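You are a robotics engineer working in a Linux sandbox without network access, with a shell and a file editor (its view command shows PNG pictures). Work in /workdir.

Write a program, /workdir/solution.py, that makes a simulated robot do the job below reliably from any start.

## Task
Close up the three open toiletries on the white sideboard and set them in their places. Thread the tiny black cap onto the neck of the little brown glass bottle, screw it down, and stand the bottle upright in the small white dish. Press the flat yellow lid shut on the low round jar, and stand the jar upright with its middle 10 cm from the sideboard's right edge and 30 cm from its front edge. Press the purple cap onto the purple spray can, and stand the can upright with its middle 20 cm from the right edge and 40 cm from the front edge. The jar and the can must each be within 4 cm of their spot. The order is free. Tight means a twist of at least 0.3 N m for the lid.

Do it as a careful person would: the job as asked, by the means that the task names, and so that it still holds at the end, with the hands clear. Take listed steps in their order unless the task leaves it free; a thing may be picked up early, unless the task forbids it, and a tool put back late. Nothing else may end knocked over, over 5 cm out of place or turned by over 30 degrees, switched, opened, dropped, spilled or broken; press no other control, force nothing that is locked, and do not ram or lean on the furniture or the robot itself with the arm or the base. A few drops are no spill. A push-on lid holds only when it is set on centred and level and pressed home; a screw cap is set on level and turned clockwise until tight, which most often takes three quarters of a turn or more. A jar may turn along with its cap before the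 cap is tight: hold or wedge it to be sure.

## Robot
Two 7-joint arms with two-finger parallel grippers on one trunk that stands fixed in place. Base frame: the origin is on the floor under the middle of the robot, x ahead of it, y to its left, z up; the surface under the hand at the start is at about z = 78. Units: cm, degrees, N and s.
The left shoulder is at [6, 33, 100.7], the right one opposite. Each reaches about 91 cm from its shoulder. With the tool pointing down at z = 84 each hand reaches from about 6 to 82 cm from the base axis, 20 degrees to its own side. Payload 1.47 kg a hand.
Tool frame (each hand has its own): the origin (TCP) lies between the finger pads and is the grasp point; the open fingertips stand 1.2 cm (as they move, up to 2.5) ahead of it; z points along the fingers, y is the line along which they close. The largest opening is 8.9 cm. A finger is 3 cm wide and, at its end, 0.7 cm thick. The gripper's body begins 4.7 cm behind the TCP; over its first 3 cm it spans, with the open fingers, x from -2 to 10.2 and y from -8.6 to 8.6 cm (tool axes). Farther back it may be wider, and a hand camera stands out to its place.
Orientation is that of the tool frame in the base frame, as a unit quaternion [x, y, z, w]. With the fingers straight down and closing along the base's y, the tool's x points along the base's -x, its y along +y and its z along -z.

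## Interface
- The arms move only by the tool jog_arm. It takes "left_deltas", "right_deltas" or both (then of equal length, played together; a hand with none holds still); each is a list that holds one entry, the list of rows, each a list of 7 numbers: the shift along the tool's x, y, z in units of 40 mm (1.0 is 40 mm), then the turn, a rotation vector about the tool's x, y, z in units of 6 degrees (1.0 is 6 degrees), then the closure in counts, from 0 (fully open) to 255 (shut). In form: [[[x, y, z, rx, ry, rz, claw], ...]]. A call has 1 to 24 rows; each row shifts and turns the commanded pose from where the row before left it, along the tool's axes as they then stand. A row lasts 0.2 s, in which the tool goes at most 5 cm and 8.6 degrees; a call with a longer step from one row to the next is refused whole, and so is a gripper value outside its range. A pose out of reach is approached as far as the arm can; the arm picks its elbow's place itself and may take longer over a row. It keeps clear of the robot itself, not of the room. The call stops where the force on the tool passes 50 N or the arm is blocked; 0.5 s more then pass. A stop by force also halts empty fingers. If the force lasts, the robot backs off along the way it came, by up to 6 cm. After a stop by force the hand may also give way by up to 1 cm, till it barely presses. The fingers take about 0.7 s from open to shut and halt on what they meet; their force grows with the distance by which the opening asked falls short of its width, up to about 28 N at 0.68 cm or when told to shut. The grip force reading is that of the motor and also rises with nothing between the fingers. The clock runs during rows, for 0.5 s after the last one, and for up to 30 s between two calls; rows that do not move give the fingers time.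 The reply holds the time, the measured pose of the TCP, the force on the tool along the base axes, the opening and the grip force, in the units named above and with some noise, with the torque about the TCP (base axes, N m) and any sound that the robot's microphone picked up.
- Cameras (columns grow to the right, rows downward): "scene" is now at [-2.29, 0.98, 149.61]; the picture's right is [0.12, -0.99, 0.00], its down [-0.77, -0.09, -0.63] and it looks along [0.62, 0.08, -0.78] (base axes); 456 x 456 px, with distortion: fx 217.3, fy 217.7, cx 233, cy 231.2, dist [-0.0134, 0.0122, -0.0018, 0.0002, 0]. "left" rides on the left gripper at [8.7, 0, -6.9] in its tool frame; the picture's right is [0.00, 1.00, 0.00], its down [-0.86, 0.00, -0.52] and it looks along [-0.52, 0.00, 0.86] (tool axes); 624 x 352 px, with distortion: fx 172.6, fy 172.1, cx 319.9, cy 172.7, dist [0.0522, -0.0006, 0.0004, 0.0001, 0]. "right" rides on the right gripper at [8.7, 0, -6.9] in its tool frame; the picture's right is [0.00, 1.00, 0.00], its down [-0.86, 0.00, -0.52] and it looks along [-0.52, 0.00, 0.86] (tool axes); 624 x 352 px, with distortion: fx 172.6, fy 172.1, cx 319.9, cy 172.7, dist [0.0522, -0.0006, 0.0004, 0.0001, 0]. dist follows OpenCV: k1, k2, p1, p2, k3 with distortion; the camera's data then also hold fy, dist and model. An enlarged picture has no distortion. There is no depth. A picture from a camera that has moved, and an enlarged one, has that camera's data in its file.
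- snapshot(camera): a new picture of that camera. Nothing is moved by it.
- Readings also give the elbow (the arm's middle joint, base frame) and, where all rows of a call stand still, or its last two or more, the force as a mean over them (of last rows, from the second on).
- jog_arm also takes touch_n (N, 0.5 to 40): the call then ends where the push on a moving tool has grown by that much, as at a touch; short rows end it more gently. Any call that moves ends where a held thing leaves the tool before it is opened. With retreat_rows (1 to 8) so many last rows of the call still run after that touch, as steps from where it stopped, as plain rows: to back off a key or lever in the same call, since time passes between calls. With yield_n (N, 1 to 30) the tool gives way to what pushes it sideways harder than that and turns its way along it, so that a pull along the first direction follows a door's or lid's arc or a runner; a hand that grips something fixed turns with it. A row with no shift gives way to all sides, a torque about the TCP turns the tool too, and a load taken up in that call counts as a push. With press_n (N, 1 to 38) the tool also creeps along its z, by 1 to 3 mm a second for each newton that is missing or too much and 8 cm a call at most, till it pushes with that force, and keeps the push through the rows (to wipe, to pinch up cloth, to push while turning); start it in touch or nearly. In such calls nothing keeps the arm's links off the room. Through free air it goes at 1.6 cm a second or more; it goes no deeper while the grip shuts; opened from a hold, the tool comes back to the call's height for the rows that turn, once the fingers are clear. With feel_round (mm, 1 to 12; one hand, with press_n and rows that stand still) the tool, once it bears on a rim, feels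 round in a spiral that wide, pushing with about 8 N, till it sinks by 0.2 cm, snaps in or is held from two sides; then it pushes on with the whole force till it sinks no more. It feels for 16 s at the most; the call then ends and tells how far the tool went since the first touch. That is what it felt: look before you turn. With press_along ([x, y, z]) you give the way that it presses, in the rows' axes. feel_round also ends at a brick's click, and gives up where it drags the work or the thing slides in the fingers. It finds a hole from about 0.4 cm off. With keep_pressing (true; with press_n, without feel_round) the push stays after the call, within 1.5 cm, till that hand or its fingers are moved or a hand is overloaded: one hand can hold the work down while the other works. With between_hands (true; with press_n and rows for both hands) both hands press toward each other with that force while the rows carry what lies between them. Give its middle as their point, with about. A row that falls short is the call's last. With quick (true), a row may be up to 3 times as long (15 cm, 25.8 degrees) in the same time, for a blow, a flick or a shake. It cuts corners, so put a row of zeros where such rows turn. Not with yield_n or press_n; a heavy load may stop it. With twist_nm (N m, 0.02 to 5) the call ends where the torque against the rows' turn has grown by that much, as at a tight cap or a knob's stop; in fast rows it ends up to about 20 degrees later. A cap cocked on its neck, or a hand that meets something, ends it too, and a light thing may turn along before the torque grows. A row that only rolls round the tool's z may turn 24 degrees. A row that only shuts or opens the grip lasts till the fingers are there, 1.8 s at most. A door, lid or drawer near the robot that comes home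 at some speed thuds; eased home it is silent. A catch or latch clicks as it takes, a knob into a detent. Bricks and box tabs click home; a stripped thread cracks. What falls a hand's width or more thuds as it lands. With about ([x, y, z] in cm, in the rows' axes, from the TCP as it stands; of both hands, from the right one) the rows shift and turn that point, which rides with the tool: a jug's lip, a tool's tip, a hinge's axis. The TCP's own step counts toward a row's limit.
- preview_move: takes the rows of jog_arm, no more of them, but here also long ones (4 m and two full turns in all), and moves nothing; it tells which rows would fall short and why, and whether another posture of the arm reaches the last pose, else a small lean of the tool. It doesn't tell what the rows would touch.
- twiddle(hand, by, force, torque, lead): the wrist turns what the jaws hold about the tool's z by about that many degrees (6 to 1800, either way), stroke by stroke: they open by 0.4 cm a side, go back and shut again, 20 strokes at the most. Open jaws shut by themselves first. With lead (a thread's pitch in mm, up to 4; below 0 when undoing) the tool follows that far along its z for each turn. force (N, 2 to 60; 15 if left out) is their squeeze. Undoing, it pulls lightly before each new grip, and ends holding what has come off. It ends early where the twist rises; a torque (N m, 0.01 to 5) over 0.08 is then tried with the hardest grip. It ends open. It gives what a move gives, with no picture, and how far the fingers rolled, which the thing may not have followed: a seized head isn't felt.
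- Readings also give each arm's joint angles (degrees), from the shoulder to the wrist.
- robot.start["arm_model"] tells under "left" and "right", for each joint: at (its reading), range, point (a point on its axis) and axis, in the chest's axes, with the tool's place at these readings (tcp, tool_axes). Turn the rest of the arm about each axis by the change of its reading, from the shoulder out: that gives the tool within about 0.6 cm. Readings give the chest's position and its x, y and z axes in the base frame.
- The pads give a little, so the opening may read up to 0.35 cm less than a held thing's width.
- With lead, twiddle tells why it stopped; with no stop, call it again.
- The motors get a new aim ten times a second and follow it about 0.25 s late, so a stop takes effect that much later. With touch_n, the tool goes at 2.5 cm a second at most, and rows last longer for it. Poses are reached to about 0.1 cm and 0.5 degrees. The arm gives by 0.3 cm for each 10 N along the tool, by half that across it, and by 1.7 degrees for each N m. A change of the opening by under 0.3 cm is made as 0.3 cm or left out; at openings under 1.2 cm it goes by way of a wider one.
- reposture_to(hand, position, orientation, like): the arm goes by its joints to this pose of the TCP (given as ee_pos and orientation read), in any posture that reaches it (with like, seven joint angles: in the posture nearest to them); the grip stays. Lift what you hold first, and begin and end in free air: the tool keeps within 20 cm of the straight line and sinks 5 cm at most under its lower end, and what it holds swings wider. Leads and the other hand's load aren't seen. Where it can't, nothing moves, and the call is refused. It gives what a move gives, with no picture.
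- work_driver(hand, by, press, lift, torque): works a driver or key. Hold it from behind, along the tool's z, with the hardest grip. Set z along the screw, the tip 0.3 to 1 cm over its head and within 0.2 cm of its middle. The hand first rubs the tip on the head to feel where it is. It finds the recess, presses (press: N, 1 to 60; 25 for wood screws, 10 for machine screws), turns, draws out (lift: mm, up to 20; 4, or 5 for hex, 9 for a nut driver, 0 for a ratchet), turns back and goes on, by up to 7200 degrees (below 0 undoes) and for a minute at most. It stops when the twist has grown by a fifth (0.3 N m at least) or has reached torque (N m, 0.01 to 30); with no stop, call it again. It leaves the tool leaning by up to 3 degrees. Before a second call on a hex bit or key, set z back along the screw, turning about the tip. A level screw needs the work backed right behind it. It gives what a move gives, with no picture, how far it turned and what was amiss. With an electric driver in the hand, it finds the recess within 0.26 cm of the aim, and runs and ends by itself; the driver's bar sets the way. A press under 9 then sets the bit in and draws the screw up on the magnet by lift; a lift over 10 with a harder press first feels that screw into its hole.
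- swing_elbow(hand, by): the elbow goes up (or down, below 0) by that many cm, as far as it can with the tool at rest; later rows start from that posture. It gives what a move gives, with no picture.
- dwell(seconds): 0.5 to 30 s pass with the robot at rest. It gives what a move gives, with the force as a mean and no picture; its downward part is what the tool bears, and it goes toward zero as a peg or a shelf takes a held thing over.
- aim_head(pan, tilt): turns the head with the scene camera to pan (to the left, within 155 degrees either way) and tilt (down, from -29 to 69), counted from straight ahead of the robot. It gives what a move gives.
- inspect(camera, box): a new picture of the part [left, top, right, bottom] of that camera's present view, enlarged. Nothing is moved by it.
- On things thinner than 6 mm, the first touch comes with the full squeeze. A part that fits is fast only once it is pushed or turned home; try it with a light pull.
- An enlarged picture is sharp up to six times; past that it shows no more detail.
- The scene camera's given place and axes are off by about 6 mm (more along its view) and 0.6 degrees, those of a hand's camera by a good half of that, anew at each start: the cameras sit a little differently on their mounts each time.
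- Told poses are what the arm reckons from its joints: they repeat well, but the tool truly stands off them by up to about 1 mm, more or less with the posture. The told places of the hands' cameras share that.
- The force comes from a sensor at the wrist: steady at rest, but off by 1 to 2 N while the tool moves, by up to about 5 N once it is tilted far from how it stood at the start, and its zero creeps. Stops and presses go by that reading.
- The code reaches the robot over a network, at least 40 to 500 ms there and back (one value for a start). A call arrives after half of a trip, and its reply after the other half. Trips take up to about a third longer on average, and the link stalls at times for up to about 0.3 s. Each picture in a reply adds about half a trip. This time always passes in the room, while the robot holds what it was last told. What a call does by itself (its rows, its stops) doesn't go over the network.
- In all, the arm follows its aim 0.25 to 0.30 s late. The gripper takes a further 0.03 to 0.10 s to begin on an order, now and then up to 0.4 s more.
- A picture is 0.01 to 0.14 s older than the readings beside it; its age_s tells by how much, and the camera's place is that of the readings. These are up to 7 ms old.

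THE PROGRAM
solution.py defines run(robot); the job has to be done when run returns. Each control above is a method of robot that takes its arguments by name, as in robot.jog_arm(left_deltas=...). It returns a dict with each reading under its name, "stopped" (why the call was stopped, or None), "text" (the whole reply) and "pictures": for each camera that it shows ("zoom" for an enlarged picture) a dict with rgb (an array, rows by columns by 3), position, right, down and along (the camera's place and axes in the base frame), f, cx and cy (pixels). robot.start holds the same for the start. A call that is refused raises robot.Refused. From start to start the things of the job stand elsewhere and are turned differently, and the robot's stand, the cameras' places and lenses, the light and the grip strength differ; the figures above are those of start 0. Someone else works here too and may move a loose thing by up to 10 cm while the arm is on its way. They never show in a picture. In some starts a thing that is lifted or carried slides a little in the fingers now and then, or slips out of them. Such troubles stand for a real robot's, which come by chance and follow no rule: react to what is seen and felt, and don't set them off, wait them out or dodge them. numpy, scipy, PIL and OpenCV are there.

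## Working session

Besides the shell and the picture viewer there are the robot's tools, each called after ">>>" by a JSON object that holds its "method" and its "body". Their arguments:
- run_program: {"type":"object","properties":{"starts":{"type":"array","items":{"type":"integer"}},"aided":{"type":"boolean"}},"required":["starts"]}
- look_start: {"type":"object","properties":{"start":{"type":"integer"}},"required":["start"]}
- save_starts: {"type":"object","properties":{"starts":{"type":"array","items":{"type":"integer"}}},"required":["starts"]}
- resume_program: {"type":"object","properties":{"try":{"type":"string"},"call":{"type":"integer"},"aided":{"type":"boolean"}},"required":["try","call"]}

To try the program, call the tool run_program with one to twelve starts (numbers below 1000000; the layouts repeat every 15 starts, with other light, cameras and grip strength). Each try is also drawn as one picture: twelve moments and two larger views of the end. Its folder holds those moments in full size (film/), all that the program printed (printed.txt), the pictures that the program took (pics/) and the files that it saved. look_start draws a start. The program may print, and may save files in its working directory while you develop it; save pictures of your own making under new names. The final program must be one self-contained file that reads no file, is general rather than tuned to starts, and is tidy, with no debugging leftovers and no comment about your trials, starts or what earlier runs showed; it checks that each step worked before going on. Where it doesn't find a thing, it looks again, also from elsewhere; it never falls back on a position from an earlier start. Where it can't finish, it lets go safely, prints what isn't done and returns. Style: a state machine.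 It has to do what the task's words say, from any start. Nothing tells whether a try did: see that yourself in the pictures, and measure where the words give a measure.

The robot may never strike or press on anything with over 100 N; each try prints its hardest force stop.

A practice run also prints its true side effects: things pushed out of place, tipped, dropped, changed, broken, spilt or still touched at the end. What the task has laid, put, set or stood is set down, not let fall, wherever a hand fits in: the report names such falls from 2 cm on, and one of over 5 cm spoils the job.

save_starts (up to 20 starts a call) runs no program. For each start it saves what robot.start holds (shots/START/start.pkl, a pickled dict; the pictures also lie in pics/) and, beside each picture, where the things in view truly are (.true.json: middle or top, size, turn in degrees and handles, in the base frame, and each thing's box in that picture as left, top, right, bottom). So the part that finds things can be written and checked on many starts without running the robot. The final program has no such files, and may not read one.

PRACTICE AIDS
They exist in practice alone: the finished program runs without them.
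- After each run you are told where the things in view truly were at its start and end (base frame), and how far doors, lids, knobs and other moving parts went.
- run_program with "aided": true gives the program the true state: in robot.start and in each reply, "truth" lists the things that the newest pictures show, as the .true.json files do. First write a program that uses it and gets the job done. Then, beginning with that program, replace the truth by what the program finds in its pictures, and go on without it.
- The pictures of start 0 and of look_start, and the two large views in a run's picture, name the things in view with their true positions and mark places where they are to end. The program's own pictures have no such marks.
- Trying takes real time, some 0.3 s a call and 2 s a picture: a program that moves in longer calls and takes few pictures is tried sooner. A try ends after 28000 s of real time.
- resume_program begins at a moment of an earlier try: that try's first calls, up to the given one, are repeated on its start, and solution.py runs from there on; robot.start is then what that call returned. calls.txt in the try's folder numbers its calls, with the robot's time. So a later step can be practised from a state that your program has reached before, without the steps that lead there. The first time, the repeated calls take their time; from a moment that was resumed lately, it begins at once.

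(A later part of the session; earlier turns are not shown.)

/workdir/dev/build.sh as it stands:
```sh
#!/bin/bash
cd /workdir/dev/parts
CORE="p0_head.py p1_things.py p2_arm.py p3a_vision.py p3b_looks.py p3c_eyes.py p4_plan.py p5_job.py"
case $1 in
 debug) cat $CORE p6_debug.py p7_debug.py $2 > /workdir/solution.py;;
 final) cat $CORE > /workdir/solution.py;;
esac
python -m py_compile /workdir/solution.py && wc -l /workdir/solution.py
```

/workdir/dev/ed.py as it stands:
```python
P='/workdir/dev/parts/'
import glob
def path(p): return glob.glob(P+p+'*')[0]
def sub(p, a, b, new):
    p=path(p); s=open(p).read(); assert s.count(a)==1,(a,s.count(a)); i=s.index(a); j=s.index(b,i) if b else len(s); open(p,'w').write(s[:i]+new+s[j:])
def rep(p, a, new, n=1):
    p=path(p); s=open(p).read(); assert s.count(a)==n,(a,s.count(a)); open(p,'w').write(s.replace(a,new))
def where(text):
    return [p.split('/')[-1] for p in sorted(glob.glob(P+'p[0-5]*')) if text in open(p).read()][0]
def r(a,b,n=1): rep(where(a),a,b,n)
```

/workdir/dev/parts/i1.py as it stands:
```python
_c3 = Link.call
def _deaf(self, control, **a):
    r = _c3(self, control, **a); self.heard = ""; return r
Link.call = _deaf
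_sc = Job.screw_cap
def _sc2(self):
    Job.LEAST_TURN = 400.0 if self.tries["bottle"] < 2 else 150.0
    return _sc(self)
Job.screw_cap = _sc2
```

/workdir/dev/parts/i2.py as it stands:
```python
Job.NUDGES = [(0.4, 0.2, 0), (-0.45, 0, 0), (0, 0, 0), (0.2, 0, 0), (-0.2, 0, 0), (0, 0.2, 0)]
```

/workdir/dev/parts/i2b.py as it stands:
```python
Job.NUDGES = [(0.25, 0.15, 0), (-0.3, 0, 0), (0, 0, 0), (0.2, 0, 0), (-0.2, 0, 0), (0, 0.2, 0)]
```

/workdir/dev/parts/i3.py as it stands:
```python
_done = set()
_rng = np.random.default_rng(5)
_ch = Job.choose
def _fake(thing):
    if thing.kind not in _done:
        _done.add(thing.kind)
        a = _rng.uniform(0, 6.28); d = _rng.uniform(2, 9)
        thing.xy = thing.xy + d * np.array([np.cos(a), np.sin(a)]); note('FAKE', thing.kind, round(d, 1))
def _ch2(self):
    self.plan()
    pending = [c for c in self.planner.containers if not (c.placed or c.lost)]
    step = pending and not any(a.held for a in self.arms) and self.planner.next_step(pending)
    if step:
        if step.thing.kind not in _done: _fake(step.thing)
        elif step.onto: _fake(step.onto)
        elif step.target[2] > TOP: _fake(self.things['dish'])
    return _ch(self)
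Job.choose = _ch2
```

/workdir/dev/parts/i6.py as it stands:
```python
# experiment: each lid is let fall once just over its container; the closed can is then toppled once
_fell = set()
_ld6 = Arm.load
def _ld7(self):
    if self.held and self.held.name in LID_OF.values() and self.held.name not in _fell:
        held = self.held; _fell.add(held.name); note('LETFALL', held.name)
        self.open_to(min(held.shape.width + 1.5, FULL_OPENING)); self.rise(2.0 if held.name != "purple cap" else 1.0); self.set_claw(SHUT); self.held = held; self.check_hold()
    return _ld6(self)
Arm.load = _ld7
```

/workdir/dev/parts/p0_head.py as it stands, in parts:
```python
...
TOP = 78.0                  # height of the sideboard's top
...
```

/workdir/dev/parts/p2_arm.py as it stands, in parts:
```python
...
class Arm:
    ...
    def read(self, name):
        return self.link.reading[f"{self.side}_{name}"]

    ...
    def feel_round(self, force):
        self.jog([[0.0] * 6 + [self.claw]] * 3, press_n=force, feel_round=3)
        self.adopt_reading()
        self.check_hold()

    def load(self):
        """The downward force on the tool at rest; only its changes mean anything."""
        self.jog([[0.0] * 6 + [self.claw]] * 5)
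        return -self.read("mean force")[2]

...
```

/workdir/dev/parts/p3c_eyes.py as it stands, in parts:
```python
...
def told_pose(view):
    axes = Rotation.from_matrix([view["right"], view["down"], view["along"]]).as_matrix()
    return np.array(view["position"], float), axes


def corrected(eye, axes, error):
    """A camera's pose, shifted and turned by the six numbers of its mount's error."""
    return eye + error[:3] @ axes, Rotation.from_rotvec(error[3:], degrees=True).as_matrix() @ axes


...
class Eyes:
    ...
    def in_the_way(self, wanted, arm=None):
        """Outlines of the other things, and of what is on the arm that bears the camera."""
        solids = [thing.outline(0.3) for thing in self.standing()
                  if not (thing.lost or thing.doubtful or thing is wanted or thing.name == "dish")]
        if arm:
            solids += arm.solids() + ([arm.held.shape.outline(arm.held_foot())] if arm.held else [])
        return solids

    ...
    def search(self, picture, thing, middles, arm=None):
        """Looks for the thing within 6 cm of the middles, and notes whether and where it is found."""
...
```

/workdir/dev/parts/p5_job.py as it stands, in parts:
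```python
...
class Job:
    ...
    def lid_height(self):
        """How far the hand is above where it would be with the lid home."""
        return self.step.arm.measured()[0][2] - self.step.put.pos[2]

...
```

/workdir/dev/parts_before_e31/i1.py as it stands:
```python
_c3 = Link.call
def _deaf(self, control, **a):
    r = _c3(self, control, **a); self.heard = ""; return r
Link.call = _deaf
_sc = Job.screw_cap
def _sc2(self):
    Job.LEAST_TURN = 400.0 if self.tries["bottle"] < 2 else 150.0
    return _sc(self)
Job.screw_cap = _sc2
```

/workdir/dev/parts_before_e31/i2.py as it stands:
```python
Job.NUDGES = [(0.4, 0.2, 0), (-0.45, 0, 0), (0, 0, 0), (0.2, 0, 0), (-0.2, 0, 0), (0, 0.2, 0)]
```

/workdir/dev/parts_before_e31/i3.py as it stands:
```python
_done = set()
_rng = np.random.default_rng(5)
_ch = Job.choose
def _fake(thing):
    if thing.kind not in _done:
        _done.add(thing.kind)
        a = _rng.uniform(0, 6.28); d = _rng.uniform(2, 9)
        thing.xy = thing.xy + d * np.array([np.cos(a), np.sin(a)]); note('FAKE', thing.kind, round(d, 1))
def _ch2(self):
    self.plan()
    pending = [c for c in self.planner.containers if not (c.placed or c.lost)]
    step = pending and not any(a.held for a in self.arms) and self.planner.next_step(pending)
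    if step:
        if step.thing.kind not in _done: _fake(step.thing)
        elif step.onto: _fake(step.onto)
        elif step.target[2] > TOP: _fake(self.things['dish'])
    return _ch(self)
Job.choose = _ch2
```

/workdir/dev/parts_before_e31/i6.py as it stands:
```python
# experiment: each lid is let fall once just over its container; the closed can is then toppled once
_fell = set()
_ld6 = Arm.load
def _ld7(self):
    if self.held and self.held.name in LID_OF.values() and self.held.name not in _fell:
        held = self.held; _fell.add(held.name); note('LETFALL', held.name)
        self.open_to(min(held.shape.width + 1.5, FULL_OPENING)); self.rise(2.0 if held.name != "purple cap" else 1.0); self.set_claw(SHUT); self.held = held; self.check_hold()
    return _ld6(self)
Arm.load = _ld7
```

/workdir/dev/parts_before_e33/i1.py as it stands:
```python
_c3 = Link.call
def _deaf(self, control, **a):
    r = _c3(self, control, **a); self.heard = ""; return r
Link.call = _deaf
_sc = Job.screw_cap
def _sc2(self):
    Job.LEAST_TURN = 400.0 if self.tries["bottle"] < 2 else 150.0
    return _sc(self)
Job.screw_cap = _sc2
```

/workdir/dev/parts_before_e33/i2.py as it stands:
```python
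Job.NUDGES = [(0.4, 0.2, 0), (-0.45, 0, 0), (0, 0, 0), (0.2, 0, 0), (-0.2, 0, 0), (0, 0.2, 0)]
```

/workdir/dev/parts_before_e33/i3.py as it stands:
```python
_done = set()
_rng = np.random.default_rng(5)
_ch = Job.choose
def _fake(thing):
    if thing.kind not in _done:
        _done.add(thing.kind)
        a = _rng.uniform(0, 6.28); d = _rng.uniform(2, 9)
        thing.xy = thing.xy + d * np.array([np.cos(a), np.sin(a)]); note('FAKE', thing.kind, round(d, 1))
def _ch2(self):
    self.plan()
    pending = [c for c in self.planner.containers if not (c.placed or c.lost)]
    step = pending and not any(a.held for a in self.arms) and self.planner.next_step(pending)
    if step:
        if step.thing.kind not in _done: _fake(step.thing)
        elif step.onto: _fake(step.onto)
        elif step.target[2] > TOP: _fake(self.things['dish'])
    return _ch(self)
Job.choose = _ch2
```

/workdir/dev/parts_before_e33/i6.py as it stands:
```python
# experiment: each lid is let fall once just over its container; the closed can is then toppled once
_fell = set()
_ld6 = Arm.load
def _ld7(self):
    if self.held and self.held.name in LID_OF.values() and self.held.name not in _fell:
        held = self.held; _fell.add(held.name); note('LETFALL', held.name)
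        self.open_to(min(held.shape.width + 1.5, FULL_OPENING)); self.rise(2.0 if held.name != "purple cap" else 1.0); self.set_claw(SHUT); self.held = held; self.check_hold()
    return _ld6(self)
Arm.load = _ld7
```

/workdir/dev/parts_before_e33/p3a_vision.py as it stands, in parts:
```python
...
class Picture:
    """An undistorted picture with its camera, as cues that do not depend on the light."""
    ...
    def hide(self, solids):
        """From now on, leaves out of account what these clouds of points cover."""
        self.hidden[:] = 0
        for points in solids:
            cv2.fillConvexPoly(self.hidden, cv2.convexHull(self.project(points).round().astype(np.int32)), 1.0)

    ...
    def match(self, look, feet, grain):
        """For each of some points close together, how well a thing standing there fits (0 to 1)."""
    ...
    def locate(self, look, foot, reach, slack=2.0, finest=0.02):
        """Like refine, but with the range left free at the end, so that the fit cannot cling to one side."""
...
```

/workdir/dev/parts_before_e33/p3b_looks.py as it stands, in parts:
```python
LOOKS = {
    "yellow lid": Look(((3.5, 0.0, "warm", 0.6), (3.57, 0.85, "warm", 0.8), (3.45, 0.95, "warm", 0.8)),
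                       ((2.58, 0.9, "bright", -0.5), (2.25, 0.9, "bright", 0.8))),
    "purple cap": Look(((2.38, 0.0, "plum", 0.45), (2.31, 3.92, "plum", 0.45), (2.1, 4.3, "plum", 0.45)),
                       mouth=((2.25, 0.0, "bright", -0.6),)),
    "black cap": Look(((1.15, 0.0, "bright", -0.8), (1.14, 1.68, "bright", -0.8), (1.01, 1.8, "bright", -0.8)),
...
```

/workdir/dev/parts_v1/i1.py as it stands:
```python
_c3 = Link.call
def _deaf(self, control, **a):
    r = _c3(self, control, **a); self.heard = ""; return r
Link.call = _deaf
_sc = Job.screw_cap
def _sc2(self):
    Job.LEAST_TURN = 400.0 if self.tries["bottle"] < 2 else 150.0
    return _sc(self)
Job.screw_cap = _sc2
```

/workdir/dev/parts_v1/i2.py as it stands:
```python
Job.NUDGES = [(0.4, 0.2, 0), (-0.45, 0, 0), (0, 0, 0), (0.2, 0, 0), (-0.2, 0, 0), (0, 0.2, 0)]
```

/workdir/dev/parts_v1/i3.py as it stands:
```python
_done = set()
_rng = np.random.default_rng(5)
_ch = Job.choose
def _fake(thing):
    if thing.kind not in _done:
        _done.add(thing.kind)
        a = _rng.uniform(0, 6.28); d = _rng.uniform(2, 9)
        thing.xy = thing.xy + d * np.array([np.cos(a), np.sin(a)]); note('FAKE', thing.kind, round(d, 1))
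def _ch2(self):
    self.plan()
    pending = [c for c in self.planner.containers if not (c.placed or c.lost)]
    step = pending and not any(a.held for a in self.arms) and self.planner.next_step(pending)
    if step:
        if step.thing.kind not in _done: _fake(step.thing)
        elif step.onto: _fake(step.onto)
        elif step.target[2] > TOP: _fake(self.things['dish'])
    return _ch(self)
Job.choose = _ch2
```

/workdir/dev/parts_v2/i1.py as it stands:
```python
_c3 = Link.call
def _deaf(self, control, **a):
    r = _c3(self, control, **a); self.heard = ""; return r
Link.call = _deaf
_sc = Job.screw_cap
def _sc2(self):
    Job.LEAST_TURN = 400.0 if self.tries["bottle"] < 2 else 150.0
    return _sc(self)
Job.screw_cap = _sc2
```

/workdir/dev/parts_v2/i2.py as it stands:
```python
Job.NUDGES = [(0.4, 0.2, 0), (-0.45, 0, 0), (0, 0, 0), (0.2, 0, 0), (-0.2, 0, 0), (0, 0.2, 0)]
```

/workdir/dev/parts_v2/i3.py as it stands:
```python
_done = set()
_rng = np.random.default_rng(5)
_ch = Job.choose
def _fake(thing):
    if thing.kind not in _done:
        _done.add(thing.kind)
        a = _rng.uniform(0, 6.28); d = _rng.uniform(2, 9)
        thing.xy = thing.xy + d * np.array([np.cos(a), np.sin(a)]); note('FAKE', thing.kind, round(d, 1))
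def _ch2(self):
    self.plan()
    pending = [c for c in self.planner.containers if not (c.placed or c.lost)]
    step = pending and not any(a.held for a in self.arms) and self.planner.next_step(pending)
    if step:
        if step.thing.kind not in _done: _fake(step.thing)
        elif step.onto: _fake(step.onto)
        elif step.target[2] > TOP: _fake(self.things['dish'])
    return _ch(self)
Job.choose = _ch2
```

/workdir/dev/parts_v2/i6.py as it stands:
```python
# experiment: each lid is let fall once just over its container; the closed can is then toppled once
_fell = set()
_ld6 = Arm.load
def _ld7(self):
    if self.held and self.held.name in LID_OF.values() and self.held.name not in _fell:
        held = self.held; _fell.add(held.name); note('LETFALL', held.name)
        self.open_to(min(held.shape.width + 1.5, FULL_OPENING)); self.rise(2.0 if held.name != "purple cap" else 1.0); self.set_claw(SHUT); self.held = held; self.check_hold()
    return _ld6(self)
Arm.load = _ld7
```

View /tmp/j.png

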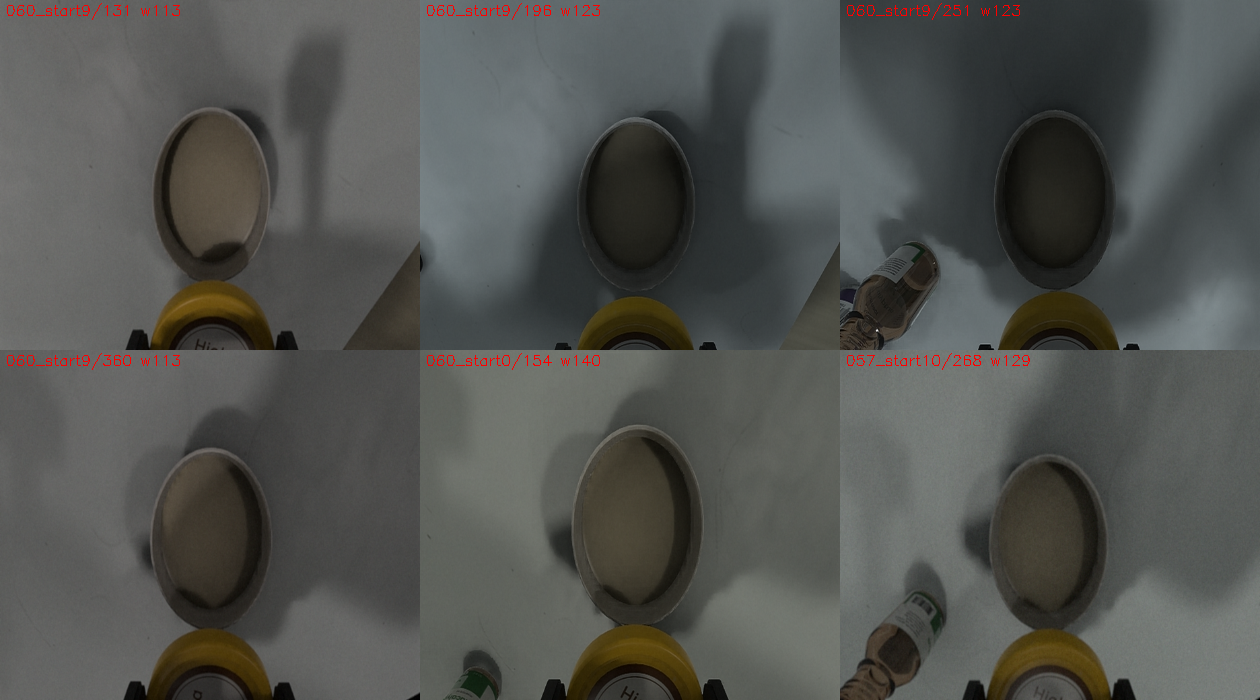

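```bash
cd /workdir/dev; cat > e34.py <<'EOF'
from ed import *
r('''            if "snap" not in self.link.heard and force == 15 and self.lid_height() > 0.3:
                arm.feel_round(8)
''', '')
r('''    pale: bool = False          # it is never dark inside''', '''    pale: bool = False          # it is never dark inside, but for a hand's shadow''')
r('''        self.slopes = {}
''', '''        self.shaded = False         # a hand is close to what it shows
        self.slopes = {}
''')
r("        if look.pale:", "        if look.pale and not self.shaded:")
r('''        picture.hide(self.in_the_way(thing, arm))
        return picture
''', '''        picture.hide(self.in_the_way(thing, arm))
        picture.shaded = True
        return picture
''')
EOF
python e34.py; ./build.sh debug i2b.py; cat > t_shade.py <<'EOF'
import sys,glob,pickle
sys.path.insert(0,'/workdir'); from solution import *
def pic(d):
    p=Picture(d['rgb'],*corrected(*told_pose(d),d['error']),d['f'],np.array([d['cx'],d['cy']]),d['white']); p.shaded=True; return p
for f in sorted(glob.glob('/workdir/runs/05[7-9]*/*sight2.0_jar.pkl')+glob.glob('/workdir/runs/060*/*sight2.0_jar.pkl')):
    d=pickle.load(open(f,'rb')); p=pic(d); base=np.array([*d['things']['jar']['xy'],TOP])
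    fit,foot=p.locate(LOOKS['jar'],base,2.0); off=[round(p.locate(LOOKS['jar'],base+o,2.0)[0],2) for o in ([5,0,0],[-5,0,0],[0,5,0],[0,-5,0])]
    print(f[14:-18],round(fit,2),(foot[:2]-d['truth']['jar']['centre'][:2]).round(2),off)
EOF
python t_shade.py
```

```text
1861 /workdir/solution.py
057_start10/20 0.58 [ 0.06 -0.14] [0.13, 0.24, 0.11, 0.18]
057_start10/26 0.61 [ 0.09 -0.03] [0.1, 0.17, 0.15, 0.09]
057_start10/32 0.59 [ 0.08 -0.16] [0.11, 0.13, 0.1, 0.24]
057_start10/39 0.63 [ 0.07 -0.11] [0.13, 0.28, 0.1, 0.16]
058_start12/18 0.62 [-0.05 -0.15] [0.09, 0.25, 0.11, 0.15]
058_start7/20 0.16 [6.26 1.41] [0.1, 0.28, 0.1, 0.18]
058_start7/25 0.61 [-0.06  0.04] [0.18, 0.17, 0.16, 0.09]
058_start7/33 0.66 [-0.04 -0.07] [0.12, 0.1, 0.09, 0.28]
059_start0/12 0.62 [0.07 0.06] [0.18, 0.15, 0.14, 0.09]
059_start12/18 0.62 [-0.08 -0.14] [0.08, 0.27, 0.1, 0.14]
059_start13/20 0.62 [-0.01 -0.12] [0.13, 0.11, 0.11, 0.23]
060_start0/08 0.63 [ 0.07 -0.08] [0.11, 0.27, 0.09, 0.15]
060_start0/15 0.61 [0.02 0.01] [0.18, 0.13, 0.15, 0.09]
060_start0/21 0.65 [ 0.16 -0.01] [0.1, 0.12, 0.07, 0.27]
060_start0/28 0.64 [ 0.09 -0.03] [0.08, 0.26, 0.08, 0.14]
060_start6/13 0.65 [ 0.01 -0.03] [0.12, 0.26, 0.1, 0.16]
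060_start9/13 0.65 [-0.07 -0.03] [0.13, 0.25, 0.11, 0.14]
060_start9/19 0.64 [0.11 0.15] [0.1, 0.21, 0.13, 0.1]
060_start9/25 0.67 [0.1  0.18] [0.13, 0.09, 0.23, 0.13]
060_start9/30 0.65 [0.09 0.15] [0.15, 0.11, 0.16, 0.14]
060_start9/36 0.64 [-0.01  0.1 ] [0.16, 0.18, 0.13, 0.11]
060_start9/41 0.68 [-0.02  0.  ] [0.11, 0.1, 0.09, 0.27]
```

```bash
cd /workdir/dev; cat > t_bias.py <<'EOF'
import sys,glob,pickle,re
sys.path.insert(0,'/workdir'); from solution import *
rows=[]
for run in sorted(glob.glob('/workdir/runs/0[3-6]*')):
    try: L=open(run+'/log.txt').read().split('\n')
    except OSError: continue
    if run[14:17] in ('030','057','060'): continue
    js=sorted(glob.glob(run+'/*sight0.6_jar.pkl')); 
    if not js: continue
    try: dj=pickle.load(open(js[0],'rb'))
    except Exception: continue
    ls=[f for f in sorted(glob.glob(run+'/*sight0.9_yellowlid.pkl')) if f<js[0]]
    if not ls or 'jar' not in dj['truth']: continue
    dl=pickle.load(open(ls[-1],'rb')); side=dj['cam']
    ax=lambda d: Rotation.from_quat(d['read'][side+'_orientation']).as_matrix()[:2,:2]
    ej=(dj['things']['jar']['xy']-dj['truth']['jar']['centre'][:2])@ax(dj); el=(dl['things']['yellow lid']['xy']-dl['truth']['yellow lid']['centre'][:2])@ax(dl)
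    i=[i for i,l in enumerate(L) if re.match(r"@ STATE press_lid [\d.]+ \('yellow lid'",l)]
    if not i: continue
    i=i[0]; h=float(re.search(r"'h ([-\d.]+)'",L[i])[1])
    P=lambda x: np.array(eval(re.search(r"'ee_pos': (\[.*?\])",x)[1]))
    p0=P([x for x in L[i-3:i] if 'ee_pos' in x][-1]); p1=P(L[i+2])
    miss=(p0[:2]-dj['things']['jar']['xy'])@ax(dj)+np.array([dj['held'][side][1][0],0])
    rows.append([h,*ej,*el,*miss,*((p1-p0)[:2]@ax(dj))])
R=np.array(rows); np.set_printoptions(precision=3,suppress=True,linewidth=150)
print('h  jar err x y | lid err x y | arm miss x y | shift on pressing x y')
for name,m in (('in',R[:,0]<0.4),('rim',R[:,0]>=0.4)): print(name,m.sum(),R[m].mean(0),'\n     sd',R[m].std(0))
off=np.c_[R[:,1]-R[:,3]+R[:,5],R[:,2]+R[:,6]]
for m in (R[:,0]<0.4,R[:,0]>=0.4): print(off[m].mean(0),off[m].std(0))
EOF
python t_bias.py
```

```text
h  jar err x y | lid err x y | arm miss x y | shift on pressing x y
in 33 [ 0.163 -0.032  0.009 -0.006 -0.007  0.032 -0.006  0.061 -0.004] 
     sd [0.021 0.068 0.047 0.067 0.038 0.039 0.034 0.044 0.026]
rim 21 [ 0.581 -0.03   0.021 -0.005  0.     0.027  0.007  0.068 -0.018] 
     sd [0.026 0.061 0.043 0.051 0.033 0.042 0.038 0.048 0.029]
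[0.007 0.004] [0.045 0.046]
[0.003 0.028] [0.057 0.051]
```

>>> {"method": "run_program", "body": {"starts": [9], "aided": true}}

```text
start 9: the program ran to its end; ended at 669 s after 353 calls; force stops 0; side effects: none; picture: runs/061_start9/film.png
truly, at the start (base frame, cm): oil dropper bottle middle [62.6, -11.6, 82.0], turned 81.0 degrees; trinket dish middle [75.8, 14.8, 79.2], turned -86.0 degrees; body butter jar middle [51.4, -12.6, 80.5], turned -97.0 degrees; white sideboard top top [63.0, 45.0, 78.0], turned -90.0 degrees; hair spray can middle [47.9, 4.4, 85.7], turned -146.0 degrees; lid middle [41.0, 20.0, 80.1], turned -90.0 degrees; lid middle [42.0, 5.0, 78.9], turned -90.0 degrees; lid middle [41.0, -10.0, 78.5], turned -90.0 degrees
truly, at the end (base frame, cm): oil dropper bottle middle [76.0, 14.9, 82.8], turned 90.0 degrees; trinket dish middle [75.8, 14.8, 79.2], turned -86.0 degrees; body butter jar middle [59.8, -19.9, 80.5], turned -95.0 degrees; white sideboard top top [63.0, 45.0, 78.0], turned -90.0 degrees; hair spray can middle [69.6, -10.1, 85.7], turned -168.0 degrees; tail comb middle [34.5, -57.0, 75.9], turned -82.0 degrees; lid middle [59.8, -19.9, 82.8], turned -93.0 degrees
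truly, parts that move: sideboard right door turns from 0 (shut) to 88 (open) degrees: 0 at the start, 0 to 0 on the way, 0 at the end; sideboard top drawer slides from 0 (shut) to 400 (open) mm: 0 at the start, 0 to 0 on the way, 0 at the end
PULL_LID: the yellow lid did not go home
All three are closed and stand in their places.
```

```bash
cd /workdir/dev; ./build.sh debug i2.py
```

```text
1861 /workdir/solution.py
```

>>> {"method": "run_program", "body": {"starts": [10,5], "aided": true}}

```text
start 10: the program ran to its end; ended at 976 s after 504 calls; force stops 0; side effects: none; picture: runs/062_start10/film.png
truly, at the start (base frame, cm): oil dropper bottle middle [52.8, -11.6, 82.0], turned -91.0 degrees; trinket dish middle [80.9, -14.1, 79.2], turned 164.0 degrees; body butter jar middle [48.4, -22.4, 80.5], turned -103.0 degrees; white sideboard top top [58.0, 35.0, 78.0], turned -90.0 degrees; hair spray can middle [41.4, 24.4, 85.7], turned 50.0 degrees; lid middle [36.0, 10.0, 80.1], turned -90.0 degrees; lid middle [36.0, -20.0, 78.5], turned -90.0 degrees; lid middle [37.0, -5.0, 78.9], turned -90.0 degrees
truly, at the end (base frame, cm): oil dropper bottle middle [81.1, -14.1, 82.8], turned -83.0 degrees; trinket dish middle [80.9, -14.1, 79.2], turned 164.0 degrees; body butter jar middle [54.6, -30.2, 80.5], turned -113.0 degrees; white sideboard top top [58.0, 35.0, 78.0], turned -90.0 degrees; hair spray can middle [64.7, -20.3, 85.7], turned 4.0 degrees; lid middle [54.6, -30.2, 82.8], turned -49.0 degrees; lid middle [64.7, -20.3, 92.4], turned -112.0 degrees; hairbrush middle [61.3, 38.6, 79.6], turned 9.0 degrees
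truly, parts that move: sideboard right door turns from 0 (shut) to 88 (open) degrees: 0 at the start, 0 to 0 on the way, 0 at the end; sideboard top drawer slides from 0 (shut) to 400 (open) mm: 0 at the start, 0 to 0 on the way, 0 at the end
PULL_LID: the yellow lid did not go home
PULL_LID: the yellow lid did not go home
SET_LID_ON: the black cap does not go over the neck
All three are closed and stand in their places.

start 5: the program ran to its end; ended at 819 s after 426 calls; force stops 0; side effects: none; picture: runs/062_start5/film.png
truly, at the start (base frame, cm): oil dropper bottle middle [59.6, 20.3, 82.0], turned 152.0 degrees; trinket dish middle [73.0, 17.8, 79.2], turned 7.0 degrees; body butter jar middle [47.2, -12.9, 80.5], turned -19.0 degrees; white sideboard top top [58.0, 45.0, 78.0], turned -90.0 degrees; hair spray can middle [43.9, 10.1, 85.7], turned 106.0 degrees; lid middle [36.0, -10.0, 78.5], turned -90.0 degrees; lid middle [36.0, 20.0, 80.1], turned -90.0 degrees; lid middle [37.0, 5.0, 78.9], turned -90.0 degrees
truly, at the end (base frame, cm): oil dropper bottle middle [73.2, 17.7, 82.8], turned 152.0 degrees; trinket dish middle [73.0, 17.8, 79.2], turned 7.0 degrees; body butter jar middle [54.8, -19.8, 80.5], turned -29.0 degrees; white sideboard top top [58.0, 45.0, 78.0], turned -90.0 degrees; hair spray can middle [64.7, -9.5, 85.7], turned 82.0 degrees; lid middle [54.8, -19.8, 82.8], turned -50.0 degrees; tail comb middle [29.5, -57.0, 75.9], turned -82.0 degrees
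truly, parts that move: sideboard right door turns from 0 (shut) to 88 (open) degrees: 0 at the start, 0 to 0 on the way, 0 at the end; sideboard top drawer slides from 0 (shut) to 400 (open) mm: 0 at the start, 0 to 0 on the way, 0 at the end
PULL_LID: the yellow lid did not go home
PULL_LID: the yellow lid did not go home
All three are closed and stand in their places.
```

```bash
cd /workdir/dev; ./build.sh debug i3.py
```

```text
1878 /workdir/solution.py
```

>>> {"method": "run_program", "body": {"starts": [0,7,12,1], "aided": true}}

```text
start 0: the program ran to its end; ended at 1039 s after 531 calls; force stops 0; side effects: none; picture: runs/063_start0/film.png
truly, at the start (base frame, cm): oil dropper bottle middle [59.1, 6.8, 82.0], turned 58.0 degrees; trinket dish middle [89.4, 16.0, 79.2], turned -151.0 degrees; body butter jar middle [59.4, -11.3, 80.5], turned 25.0 degrees; white sideboard top top [68.0, 45.0, 78.0], turned -90.0 degrees; hair spray can middle [46.3, 27.9, 85.7], turned 94.0 degrees; lid middle [46.0, -10.0, 78.5], turned -90.0 degrees; lid middle [47.0, 5.0, 78.9], turned -90.0 degrees; lid middle [46.0, 20.0, 80.1], turned -90.0 degrees
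truly, at the end (base frame, cm): oil dropper bottle middle [89.8, 16.0, 82.8], turned -12.0 degrees; trinket dish middle [89.4, 16.0, 79.2], turned -151.0 degrees; body butter jar middle [64.6, -19.9, 80.5], turned 14.0 degrees; white sideboard top top [68.0, 45.0, 78.0], turned -90.0 degrees; hair spray can middle [74.3, -10.0, 85.7], turned 56.0 degrees; tail comb middle [39.5, -57.0, 75.9], turned -82.0 degrees
truly, parts that move: sideboard right door turns from 0 (shut) to 88 (open) degrees: 0 at the start, 0 to 0 on the way, 0 at the end; sideboard top drawer slides from 0 (shut) to 400 (open) mm: 0 at the start, 0 to 0 on the way, 0 at the end
APPROACH: the yellow lid is not where it was expected
PULL_LID: the yellow lid did not go home
APPROACH: the jar is not where it was expected
APPROACH: the can is not where it was expected
APPROACH: the black cap is not where it was expected
APPROACH: the bottle is not where it was expected
CARRY: the dish has been moved
All three are closed and stand in their places.

start 7: the program ran to its end; ended at 1096 s after 586 calls; force stops 0; side effects: none; picture: runs/063_start7/film.png
truly, at the start (base frame, cm): oil dropper bottle middle [56.7, 3.5, 82.0], turned -157.0 degrees; trinket dish middle [86.7, -2.1, 79.2], turned 2.0 degrees; body butter jar middle [57.0, -14.0, 80.5], turned -150.0 degrees; white sideboard top top [68.0, 40.0, 78.0], turned -90.0 degrees; hair spray can middle [69.3, 12.7, 85.7], turned -3.0 degrees; lid middle [46.0, 15.0, 80.1], turned -90.0 degrees; lid middle [46.0, -15.0, 78.5], turned -90.0 degrees; lid middle [47.0, 0.0, 78.9], turned -90.0 degrees
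truly, at the end (base frame, cm): oil dropper bottle middle [86.7, -2.0, 82.8], turned -81.0 degrees; trinket dish middle [86.7, -2.1, 79.2], turned 2.0 degrees; body butter jar middle [64.7, -24.9, 80.5], turned -163.0 degrees; white sideboard top top [68.0, 40.0, 78.0], turned -90.0 degrees; hair spray can middle [74.6, -13.7, 85.7], turned 23.0 degrees; tail comb middle [39.5, -62.0, 75.9], turned -82.0 degrees; lid middle [64.7, -24.9, 82.8], turned -174.0 degrees
truly, parts that move: sideboard right door turns from 0 (shut) to 88 (open) degrees: 0 at the start, 0 to 0 on the way, 0 at the end; sideboard top drawer slides from 0 (shut) to 400 (open) mm: 0 at the start, 0 to 0 on the way, 0 at the end
APPROACH: the purple cap is not where it was expected
APPROACH: the can is not where it was expected
SET_LID_ON: the jar is not where it was expected
STEADY_BOTTLE: the bottle is not where it was expected
APPROACH: the black cap is not where it was expected
CARRY: the dish has been moved
All three are closed and stand in their places.

start 12: the program ran to its end; ended at 861 s after 467 calls; force stops 0; side effects: none; picture: runs/063_start12/film.png
truly, at the start (base frame, cm): oil dropper bottle middle [29.7, 1.4, 82.0], turned -19.0 degrees; trinket dish middle [84.3, 20.9, 79.2], turned -145.0 degrees; body butter jar middle [47.5, -12.6, 80.5], turned -135.0 degrees; white sideboard top top [58.0, 45.0, 78.0], turned -90.0 degrees; hair spray can middle [39.3, -1.2, 85.7], turned 42.0 degrees; lid middle [36.0, -10.0, 78.5], turned -90.0 degrees; lid middle [37.0, 5.0, 78.9], turned -90.0 degrees; lid middle [36.0, 20.0, 80.1], turned -90.0 degrees
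truly, at the end (base frame, cm): oil dropper bottle middle [84.3, 21.0, 82.8], turned 36.0 degrees; trinket dish middle [84.3, 20.9, 79.2], turned -145.0 degrees; body butter jar middle [54.4, -20.3, 80.5], turned -146.0 degrees; white sideboard top top [58.0, 45.0, 78.0], turned -90.0 degrees; hair spray can middle [64.3, -10.2, 85.7], turned 21.0 degrees; lid middle [54.4, -20.3, 82.8], turned -112.0 degrees; tail comb middle [29.5, -57.0, 75.9], turned -82.0 degrees
truly, parts that move: sideboard top drawer slides from 0 (shut) to 400 (open) mm: 0 at the start, 0 to 0 on the way, 0 at the end; sideboard right door turns from 0 (shut) to 88 (open) degrees: 0 at the start, 0 to 0 on the way, 0 at the end
APPROACH: the purple cap is not where it was expected
APPROACH: the jar is not where it was expected
APPROACH: the bottle is not where it was expected
APPROACH: the bottle is not where it was expected
CARRY: the dish has been moved
All three are closed and stand in their places.

start 1: the program ran to its end; ended at 1173 s after 514 calls; force stops 0; side effects: none; picture: runs/063_start1/film.png
truly, at the start (base frame, cm): oil dropper bottle middle [73.1, -14.4, 82.0], turned -65.0 degrees; trinket dish middle [77.6, 1.2, 79.2], turned -102.0 degrees; body butter jar middle [65.3, -13.2, 80.5], turned 26.0 degrees; white sideboard top top [73.0, 40.0, 78.0], turned -90.0 degrees; hair spray can middle [46.4, 23.3, 85.7], turned -162.0 degrees; lid middle [51.0, 15.0, 80.1], turned -90.0 degrees; lid middle [52.0, 0.0, 78.9], turned -90.0 degrees; lid middle [51.0, -15.0, 78.5], turned -90.0 degrees
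truly, at the end (base frame, cm): oil dropper bottle middle [77.7, 1.2, 82.8], turned 163.0 degrees; trinket dish middle [77.6, 1.2, 79.2], turned -102.0 degrees; body butter jar middle [69.8, -24.8, 80.5], turned 16.0 degrees; white sideboard top top [73.0, 40.0, 78.0], turned -90.0 degrees; hair spray can middle [79.7, -16.4, 85.7], turned -173.0 degrees
truly, parts that move: sideboard right door turns from 0 (shut) to 88 (open) degrees: 0 at the start, 0 to 0 on the way, 0 at the end; sideboard top drawer slides from 0 (shut) to 400 (open) mm: 0 at the start, 0 to 0 on the way, 0 at the end
APPROACH: the purple cap is not where it was expected
APPROACH: the can is not where it was expected
APPROACH: the bottle is not where it was expected
APPROACH: the bottle is not where it was expected
CARRY: the dish has been moved
All three are closed and stand in their places.
```

```bash
cd /workdir/dev; ./build.sh debug i1.py
```

```text
1869 /workdir/solution.py
```

>>> {"method": "run_program", "body": {"starts": [4,14], "aided": true}}

```text
start 4: the program ran to its end; ended at 749 s after 446 calls; force stops 0; side effects: none; picture: runs/064_start4/film.png
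truly, at the start (base frame, cm): oil dropper bottle middle [28.9, 3.3, 82.0], turned -70.0 degrees; trinket dish middle [80.7, 10.0, 79.2], turned 115.0 degrees; body butter jar middle [48.2, -7.9, 80.5], turned 93.0 degrees; white sideboard top top [58.0, 45.0, 78.0], turned -90.0 degrees; hair spray can middle [48.2, 13.5, 85.7], turned -55.0 degrees; lid middle [36.0, 20.0, 80.1], turned -90.0 degrees; lid middle [36.0, -10.0, 78.5], turned -90.0 degrees; lid middle [37.0, 5.0, 78.9], turned -90.0 degrees; hairbrush middle [62.4, 34.0, 79.6], turned 1.0 degrees; hair clump middle [69.6, 34.2, 81.4]
truly, at the end (base frame, cm): oil dropper bottle middle [80.8, 9.8, 82.8], turned -79.0 degrees; trinket dish middle [80.7, 10.0, 79.2], turned 115.0 degrees; body butter jar middle [54.6, -20.0, 80.5], turned 78.0 degrees; white sideboard top top [58.0, 45.0, 78.0], turned -90.0 degrees; hair spray can middle [64.5, -9.9, 85.7], turned -82.0 degrees; lid middle [54.6, -20.0, 82.8], turned -112.0 degrees; tail comb middle [29.5, -57.0, 75.9], turned -82.0 degrees
truly, parts that move: sideboard right door turns from 0 (shut) to 88 (open) degrees: 0 at the start, 0 to 0 on the way, 0 at the end; sideboard top drawer slides from 0 (shut) to 400 (open) mm: 0 at the start, 0 to 0 on the way, 0 at the end
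UNSCREW_CAP: the black cap did not run down its thread and was taken off again
All three are closed and stand in their places.

start 14: the program ran to its end; ended at 802 s after 437 calls; force stops 0; side effects: none; picture: runs/064_start14/film.png
truly, at the start (base frame, cm): oil dropper bottle middle [66.9, -5.6, 82.0], turned -27.0 degrees; trinket dish middle [79.0, 21.6, 79.2], turned -59.0 degrees; body butter jar middle [56.9, -12.0, 80.5], turned -13.0 degrees; white sideboard top top [68.0, 45.0, 78.0], turned -90.0 degrees; hair spray can middle [66.8, 11.0, 85.7], turned -148.0 degrees; lid middle [46.0, 20.0, 80.1], turned -90.0 degrees; lid middle [47.0, 5.0, 78.9], turned -90.0 degrees; lid middle [46.0, -10.0, 78.5], turned -90.0 degrees
truly, at the end (base frame, cm): oil dropper bottle middle [79.1, 21.6, 82.8], turned 14.0 degrees; trinket dish middle [79.0, 21.6, 79.2], turned -59.0 degrees; body butter jar middle [64.5, -20.1, 80.5], turned 6.0 degrees; white sideboard top top [68.0, 45.0, 78.0], turned -90.0 degrees; hair spray can middle [74.3, -9.8, 85.7], turned -166.0 degrees; tail comb middle [39.5, -57.0, 75.9], turned -82.0 degrees
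truly, parts that move: sideboard right door turns from 0 (shut) to 88 (open) degrees: 0 at the start, 0 to 0 on the way, 0 at the end; sideboard top drawer slides from 0 (shut) to 400 (open) mm: 0 at the start, 0 to 0 on the way, 0 at the end
UNSCREW_CAP: the black cap did not run down its thread and was taken off again
All three are closed and stand in their places.
```

```bash
cd /workdir/dev; ./build.sh debug i6.py
```

```text
1869 /workdir/solution.py
```

>>> {"method": "run_program", "body": {"starts": [13,8], "aided": true}}

```text
start 13: the program ran to its end; ended at 643 s after 382 calls; force stops 0; side effects: none; picture: runs/065_start13/film.png
truly, at the start (base frame, cm): oil dropper bottle middle [59.0, -2.7, 82.0], turned -79.0 degrees; trinket dish middle [74.7, 8.9, 79.2], turned 140.0 degrees; body butter jar middle [56.0, -13.3, 80.5], turned -47.0 degrees; white sideboard top top [63.0, 40.0, 78.0], turned -90.0 degrees; hair spray can middle [62.5, 21.6, 85.7], turned 88.0 degrees; lid middle [41.0, 15.0, 80.1], turned -90.0 degrees; lid middle [42.0, 0.0, 78.9], turned -90.0 degrees; lid middle [41.0, -15.0, 78.5], turned -90.0 degrees
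truly, at the end (base frame, cm): oil dropper bottle middle [74.8, 8.9, 82.8], turned -63.0 degrees; trinket dish middle [74.7, 8.9, 79.2], turned 140.0 degrees; body butter jar middle [59.7, -25.1, 80.5], turned -62.0 degrees; white sideboard top top [63.0, 40.0, 78.0], turned -90.0 degrees; hair spray can middle [69.8, -15.0, 85.7], turned 60.0 degrees; lid middle [59.7, -25.1, 82.8], turned -109.0 degrees; tail comb middle [34.5, -62.0, 75.9], turned -82.0 degrees
truly, parts that move: sideboard right door turns from 0 (shut) to 88 (open) degrees: 0 at the start, 0 to 0 on the way, 0 at the end; sideboard top drawer slides from 0 (shut) to 400 (open) mm: 0 at the start, 0 to 0 on the way, 0 at the end
SET_LID_ON: the purple cap left the fingers
SET_LID_ON: the yellow lid left the fingers
SET_LID_ON: the black cap left the fingers
All three are closed and stand in their places.

start 8: the program ran to its end; ended at 911 s after 410 calls; force stops 0; side effects: none; picture: runs/065_start8/film.png
truly, at the start (base frame, cm): oil dropper bottle middle [64.1, 10.3, 82.0], turned 26.0 degrees; trinket dish middle [77.2, 16.9, 79.2], turned -20.0 degrees; body butter jar middle [58.8, -6.8, 80.5], turned 60.0 degrees; white sideboard top top [68.0, 45.0, 78.0], turned -90.0 degrees; hair spray can middle [55.8, 16.6, 85.7], turned 164.0 degrees; lid middle [46.0, 20.0, 80.1], turned -90.0 degrees; lid middle [47.0, 5.0, 78.9], turned -90.0 degrees; lid middle [46.0, -10.0, 78.5], turned -90.0 degrees
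truly, at the end (base frame, cm): oil dropper bottle middle [77.3, 16.9, 82.8], turned 30.0 degrees; trinket dish middle [77.2, 16.9, 79.2], turned -20.0 degrees; body butter jar middle [64.6, -20.0, 80.5], turned 46.0 degrees; white sideboard top top [68.0, 45.0, 78.0], turned -90.0 degrees; hair spray can middle [74.5, -10.1, 85.7], turned 138.0 degrees; tail comb middle [39.5, -57.0, 75.9], turned -82.0 degrees
truly, parts that move: sideboard right door turns from 0 (shut) to 88 (open) degrees: 0 at the start, 0 to 0 on the way, 0 at the end; sideboard top drawer slides from 0 (shut) to 400 (open) mm: 0 at the start, 0 to 0 on the way, 0 at the end
SET_LID_ON: the purple cap left the fingers
SET_LID_ON: the yellow lid left the fingers
SET_LID_ON: the black cap left the fingers
All three are closed and stand in their places.
```

```bash
cd /workdir/dev; ./build.sh debug i5.py
```

```text
1897 /workdir/solution.py
```

>>> {"method": "run_program", "body": {"starts": [2], "aided": true}}

```text
start 2: the program ran to its end; ended at 1136 s after 618 calls; force stops 0; side effects: none; picture: runs/066_start2/film.png
truly, at the start (base frame, cm): oil dropper bottle middle [47.6, 14.9, 82.0], turned 150.0 degrees; trinket dish middle [71.7, 17.1, 79.2], turned -165.0 degrees; body butter jar middle [54.8, -6.7, 80.5], turned -125.0 degrees; white sideboard top top [63.0, 45.0, 78.0], turned -90.0 degrees; hair spray can middle [56.4, 22.6, 85.7], turned 94.0 degrees; lid middle [41.0, 20.0, 80.1], turned -90.0 degrees; lid middle [42.0, 5.0, 78.9], turned -90.0 degrees; lid middle [41.0, -10.0, 78.5], turned -90.0 degrees; hairbrush middle [67.4, 34.0, 79.6], turned 1.0 degrees
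truly, at the end (base frame, cm): oil dropper bottle middle [71.9, 17.3, 82.8], turned 21.0 degrees; trinket dish middle [71.7, 17.1, 79.2], turned -165.0 degrees; body butter jar middle [59.5, -20.3, 80.5], turned -139.0 degrees; white sideboard top top [63.0, 45.0, 78.0], turned -90.0 degrees; hair spray can middle [69.6, -10.3, 85.7], turned 66.0 degrees; tail comb middle [34.5, -57.0, 75.9], turned -82.0 degrees; lid middle [59.5, -20.3, 82.8], turned -110.0 degrees
truly, parts that move: sideboard right door turns from 0 (shut) to 88 (open) degrees: 0 at the start, 0 to 0 on the way, 0 at the end; sideboard top drawer slides from 0 (shut) to 400 (open) mm: 0 at the start, 0 to 0 on the way, 0 at the end
The black cap has toppled.
The black cap has toppled.
The black cap has toppled.
The black cap has toppled.
SET_DOWN: the bottle is not where it was expected
The bottle has toppled.
All three are closed and stand in their places.
```

```bash
cd /workdir/dev; ./build.sh final && python lint.py; cp ../solution.py sol_v3.py; grep -n "truth\|pickle\|open(\|note(" ../solution.py; ls ../runs | sed -e 's/.*start//' | sort -n | uniq | tr '\n' ' '
```

```text
1760 /workdir/solution.py
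long [] trail []
once []
triple []
[]
0 1 2 3 4 5 6 7 8 9 10 11 12 13 14 16 17 18 23 28 30 43 104 215 326 437 548 659 760 1005 2011 3002 4018 5009 6025 7001 7017 7033 7049 7065 7081 7097 7113 7129 7145 7161 
```

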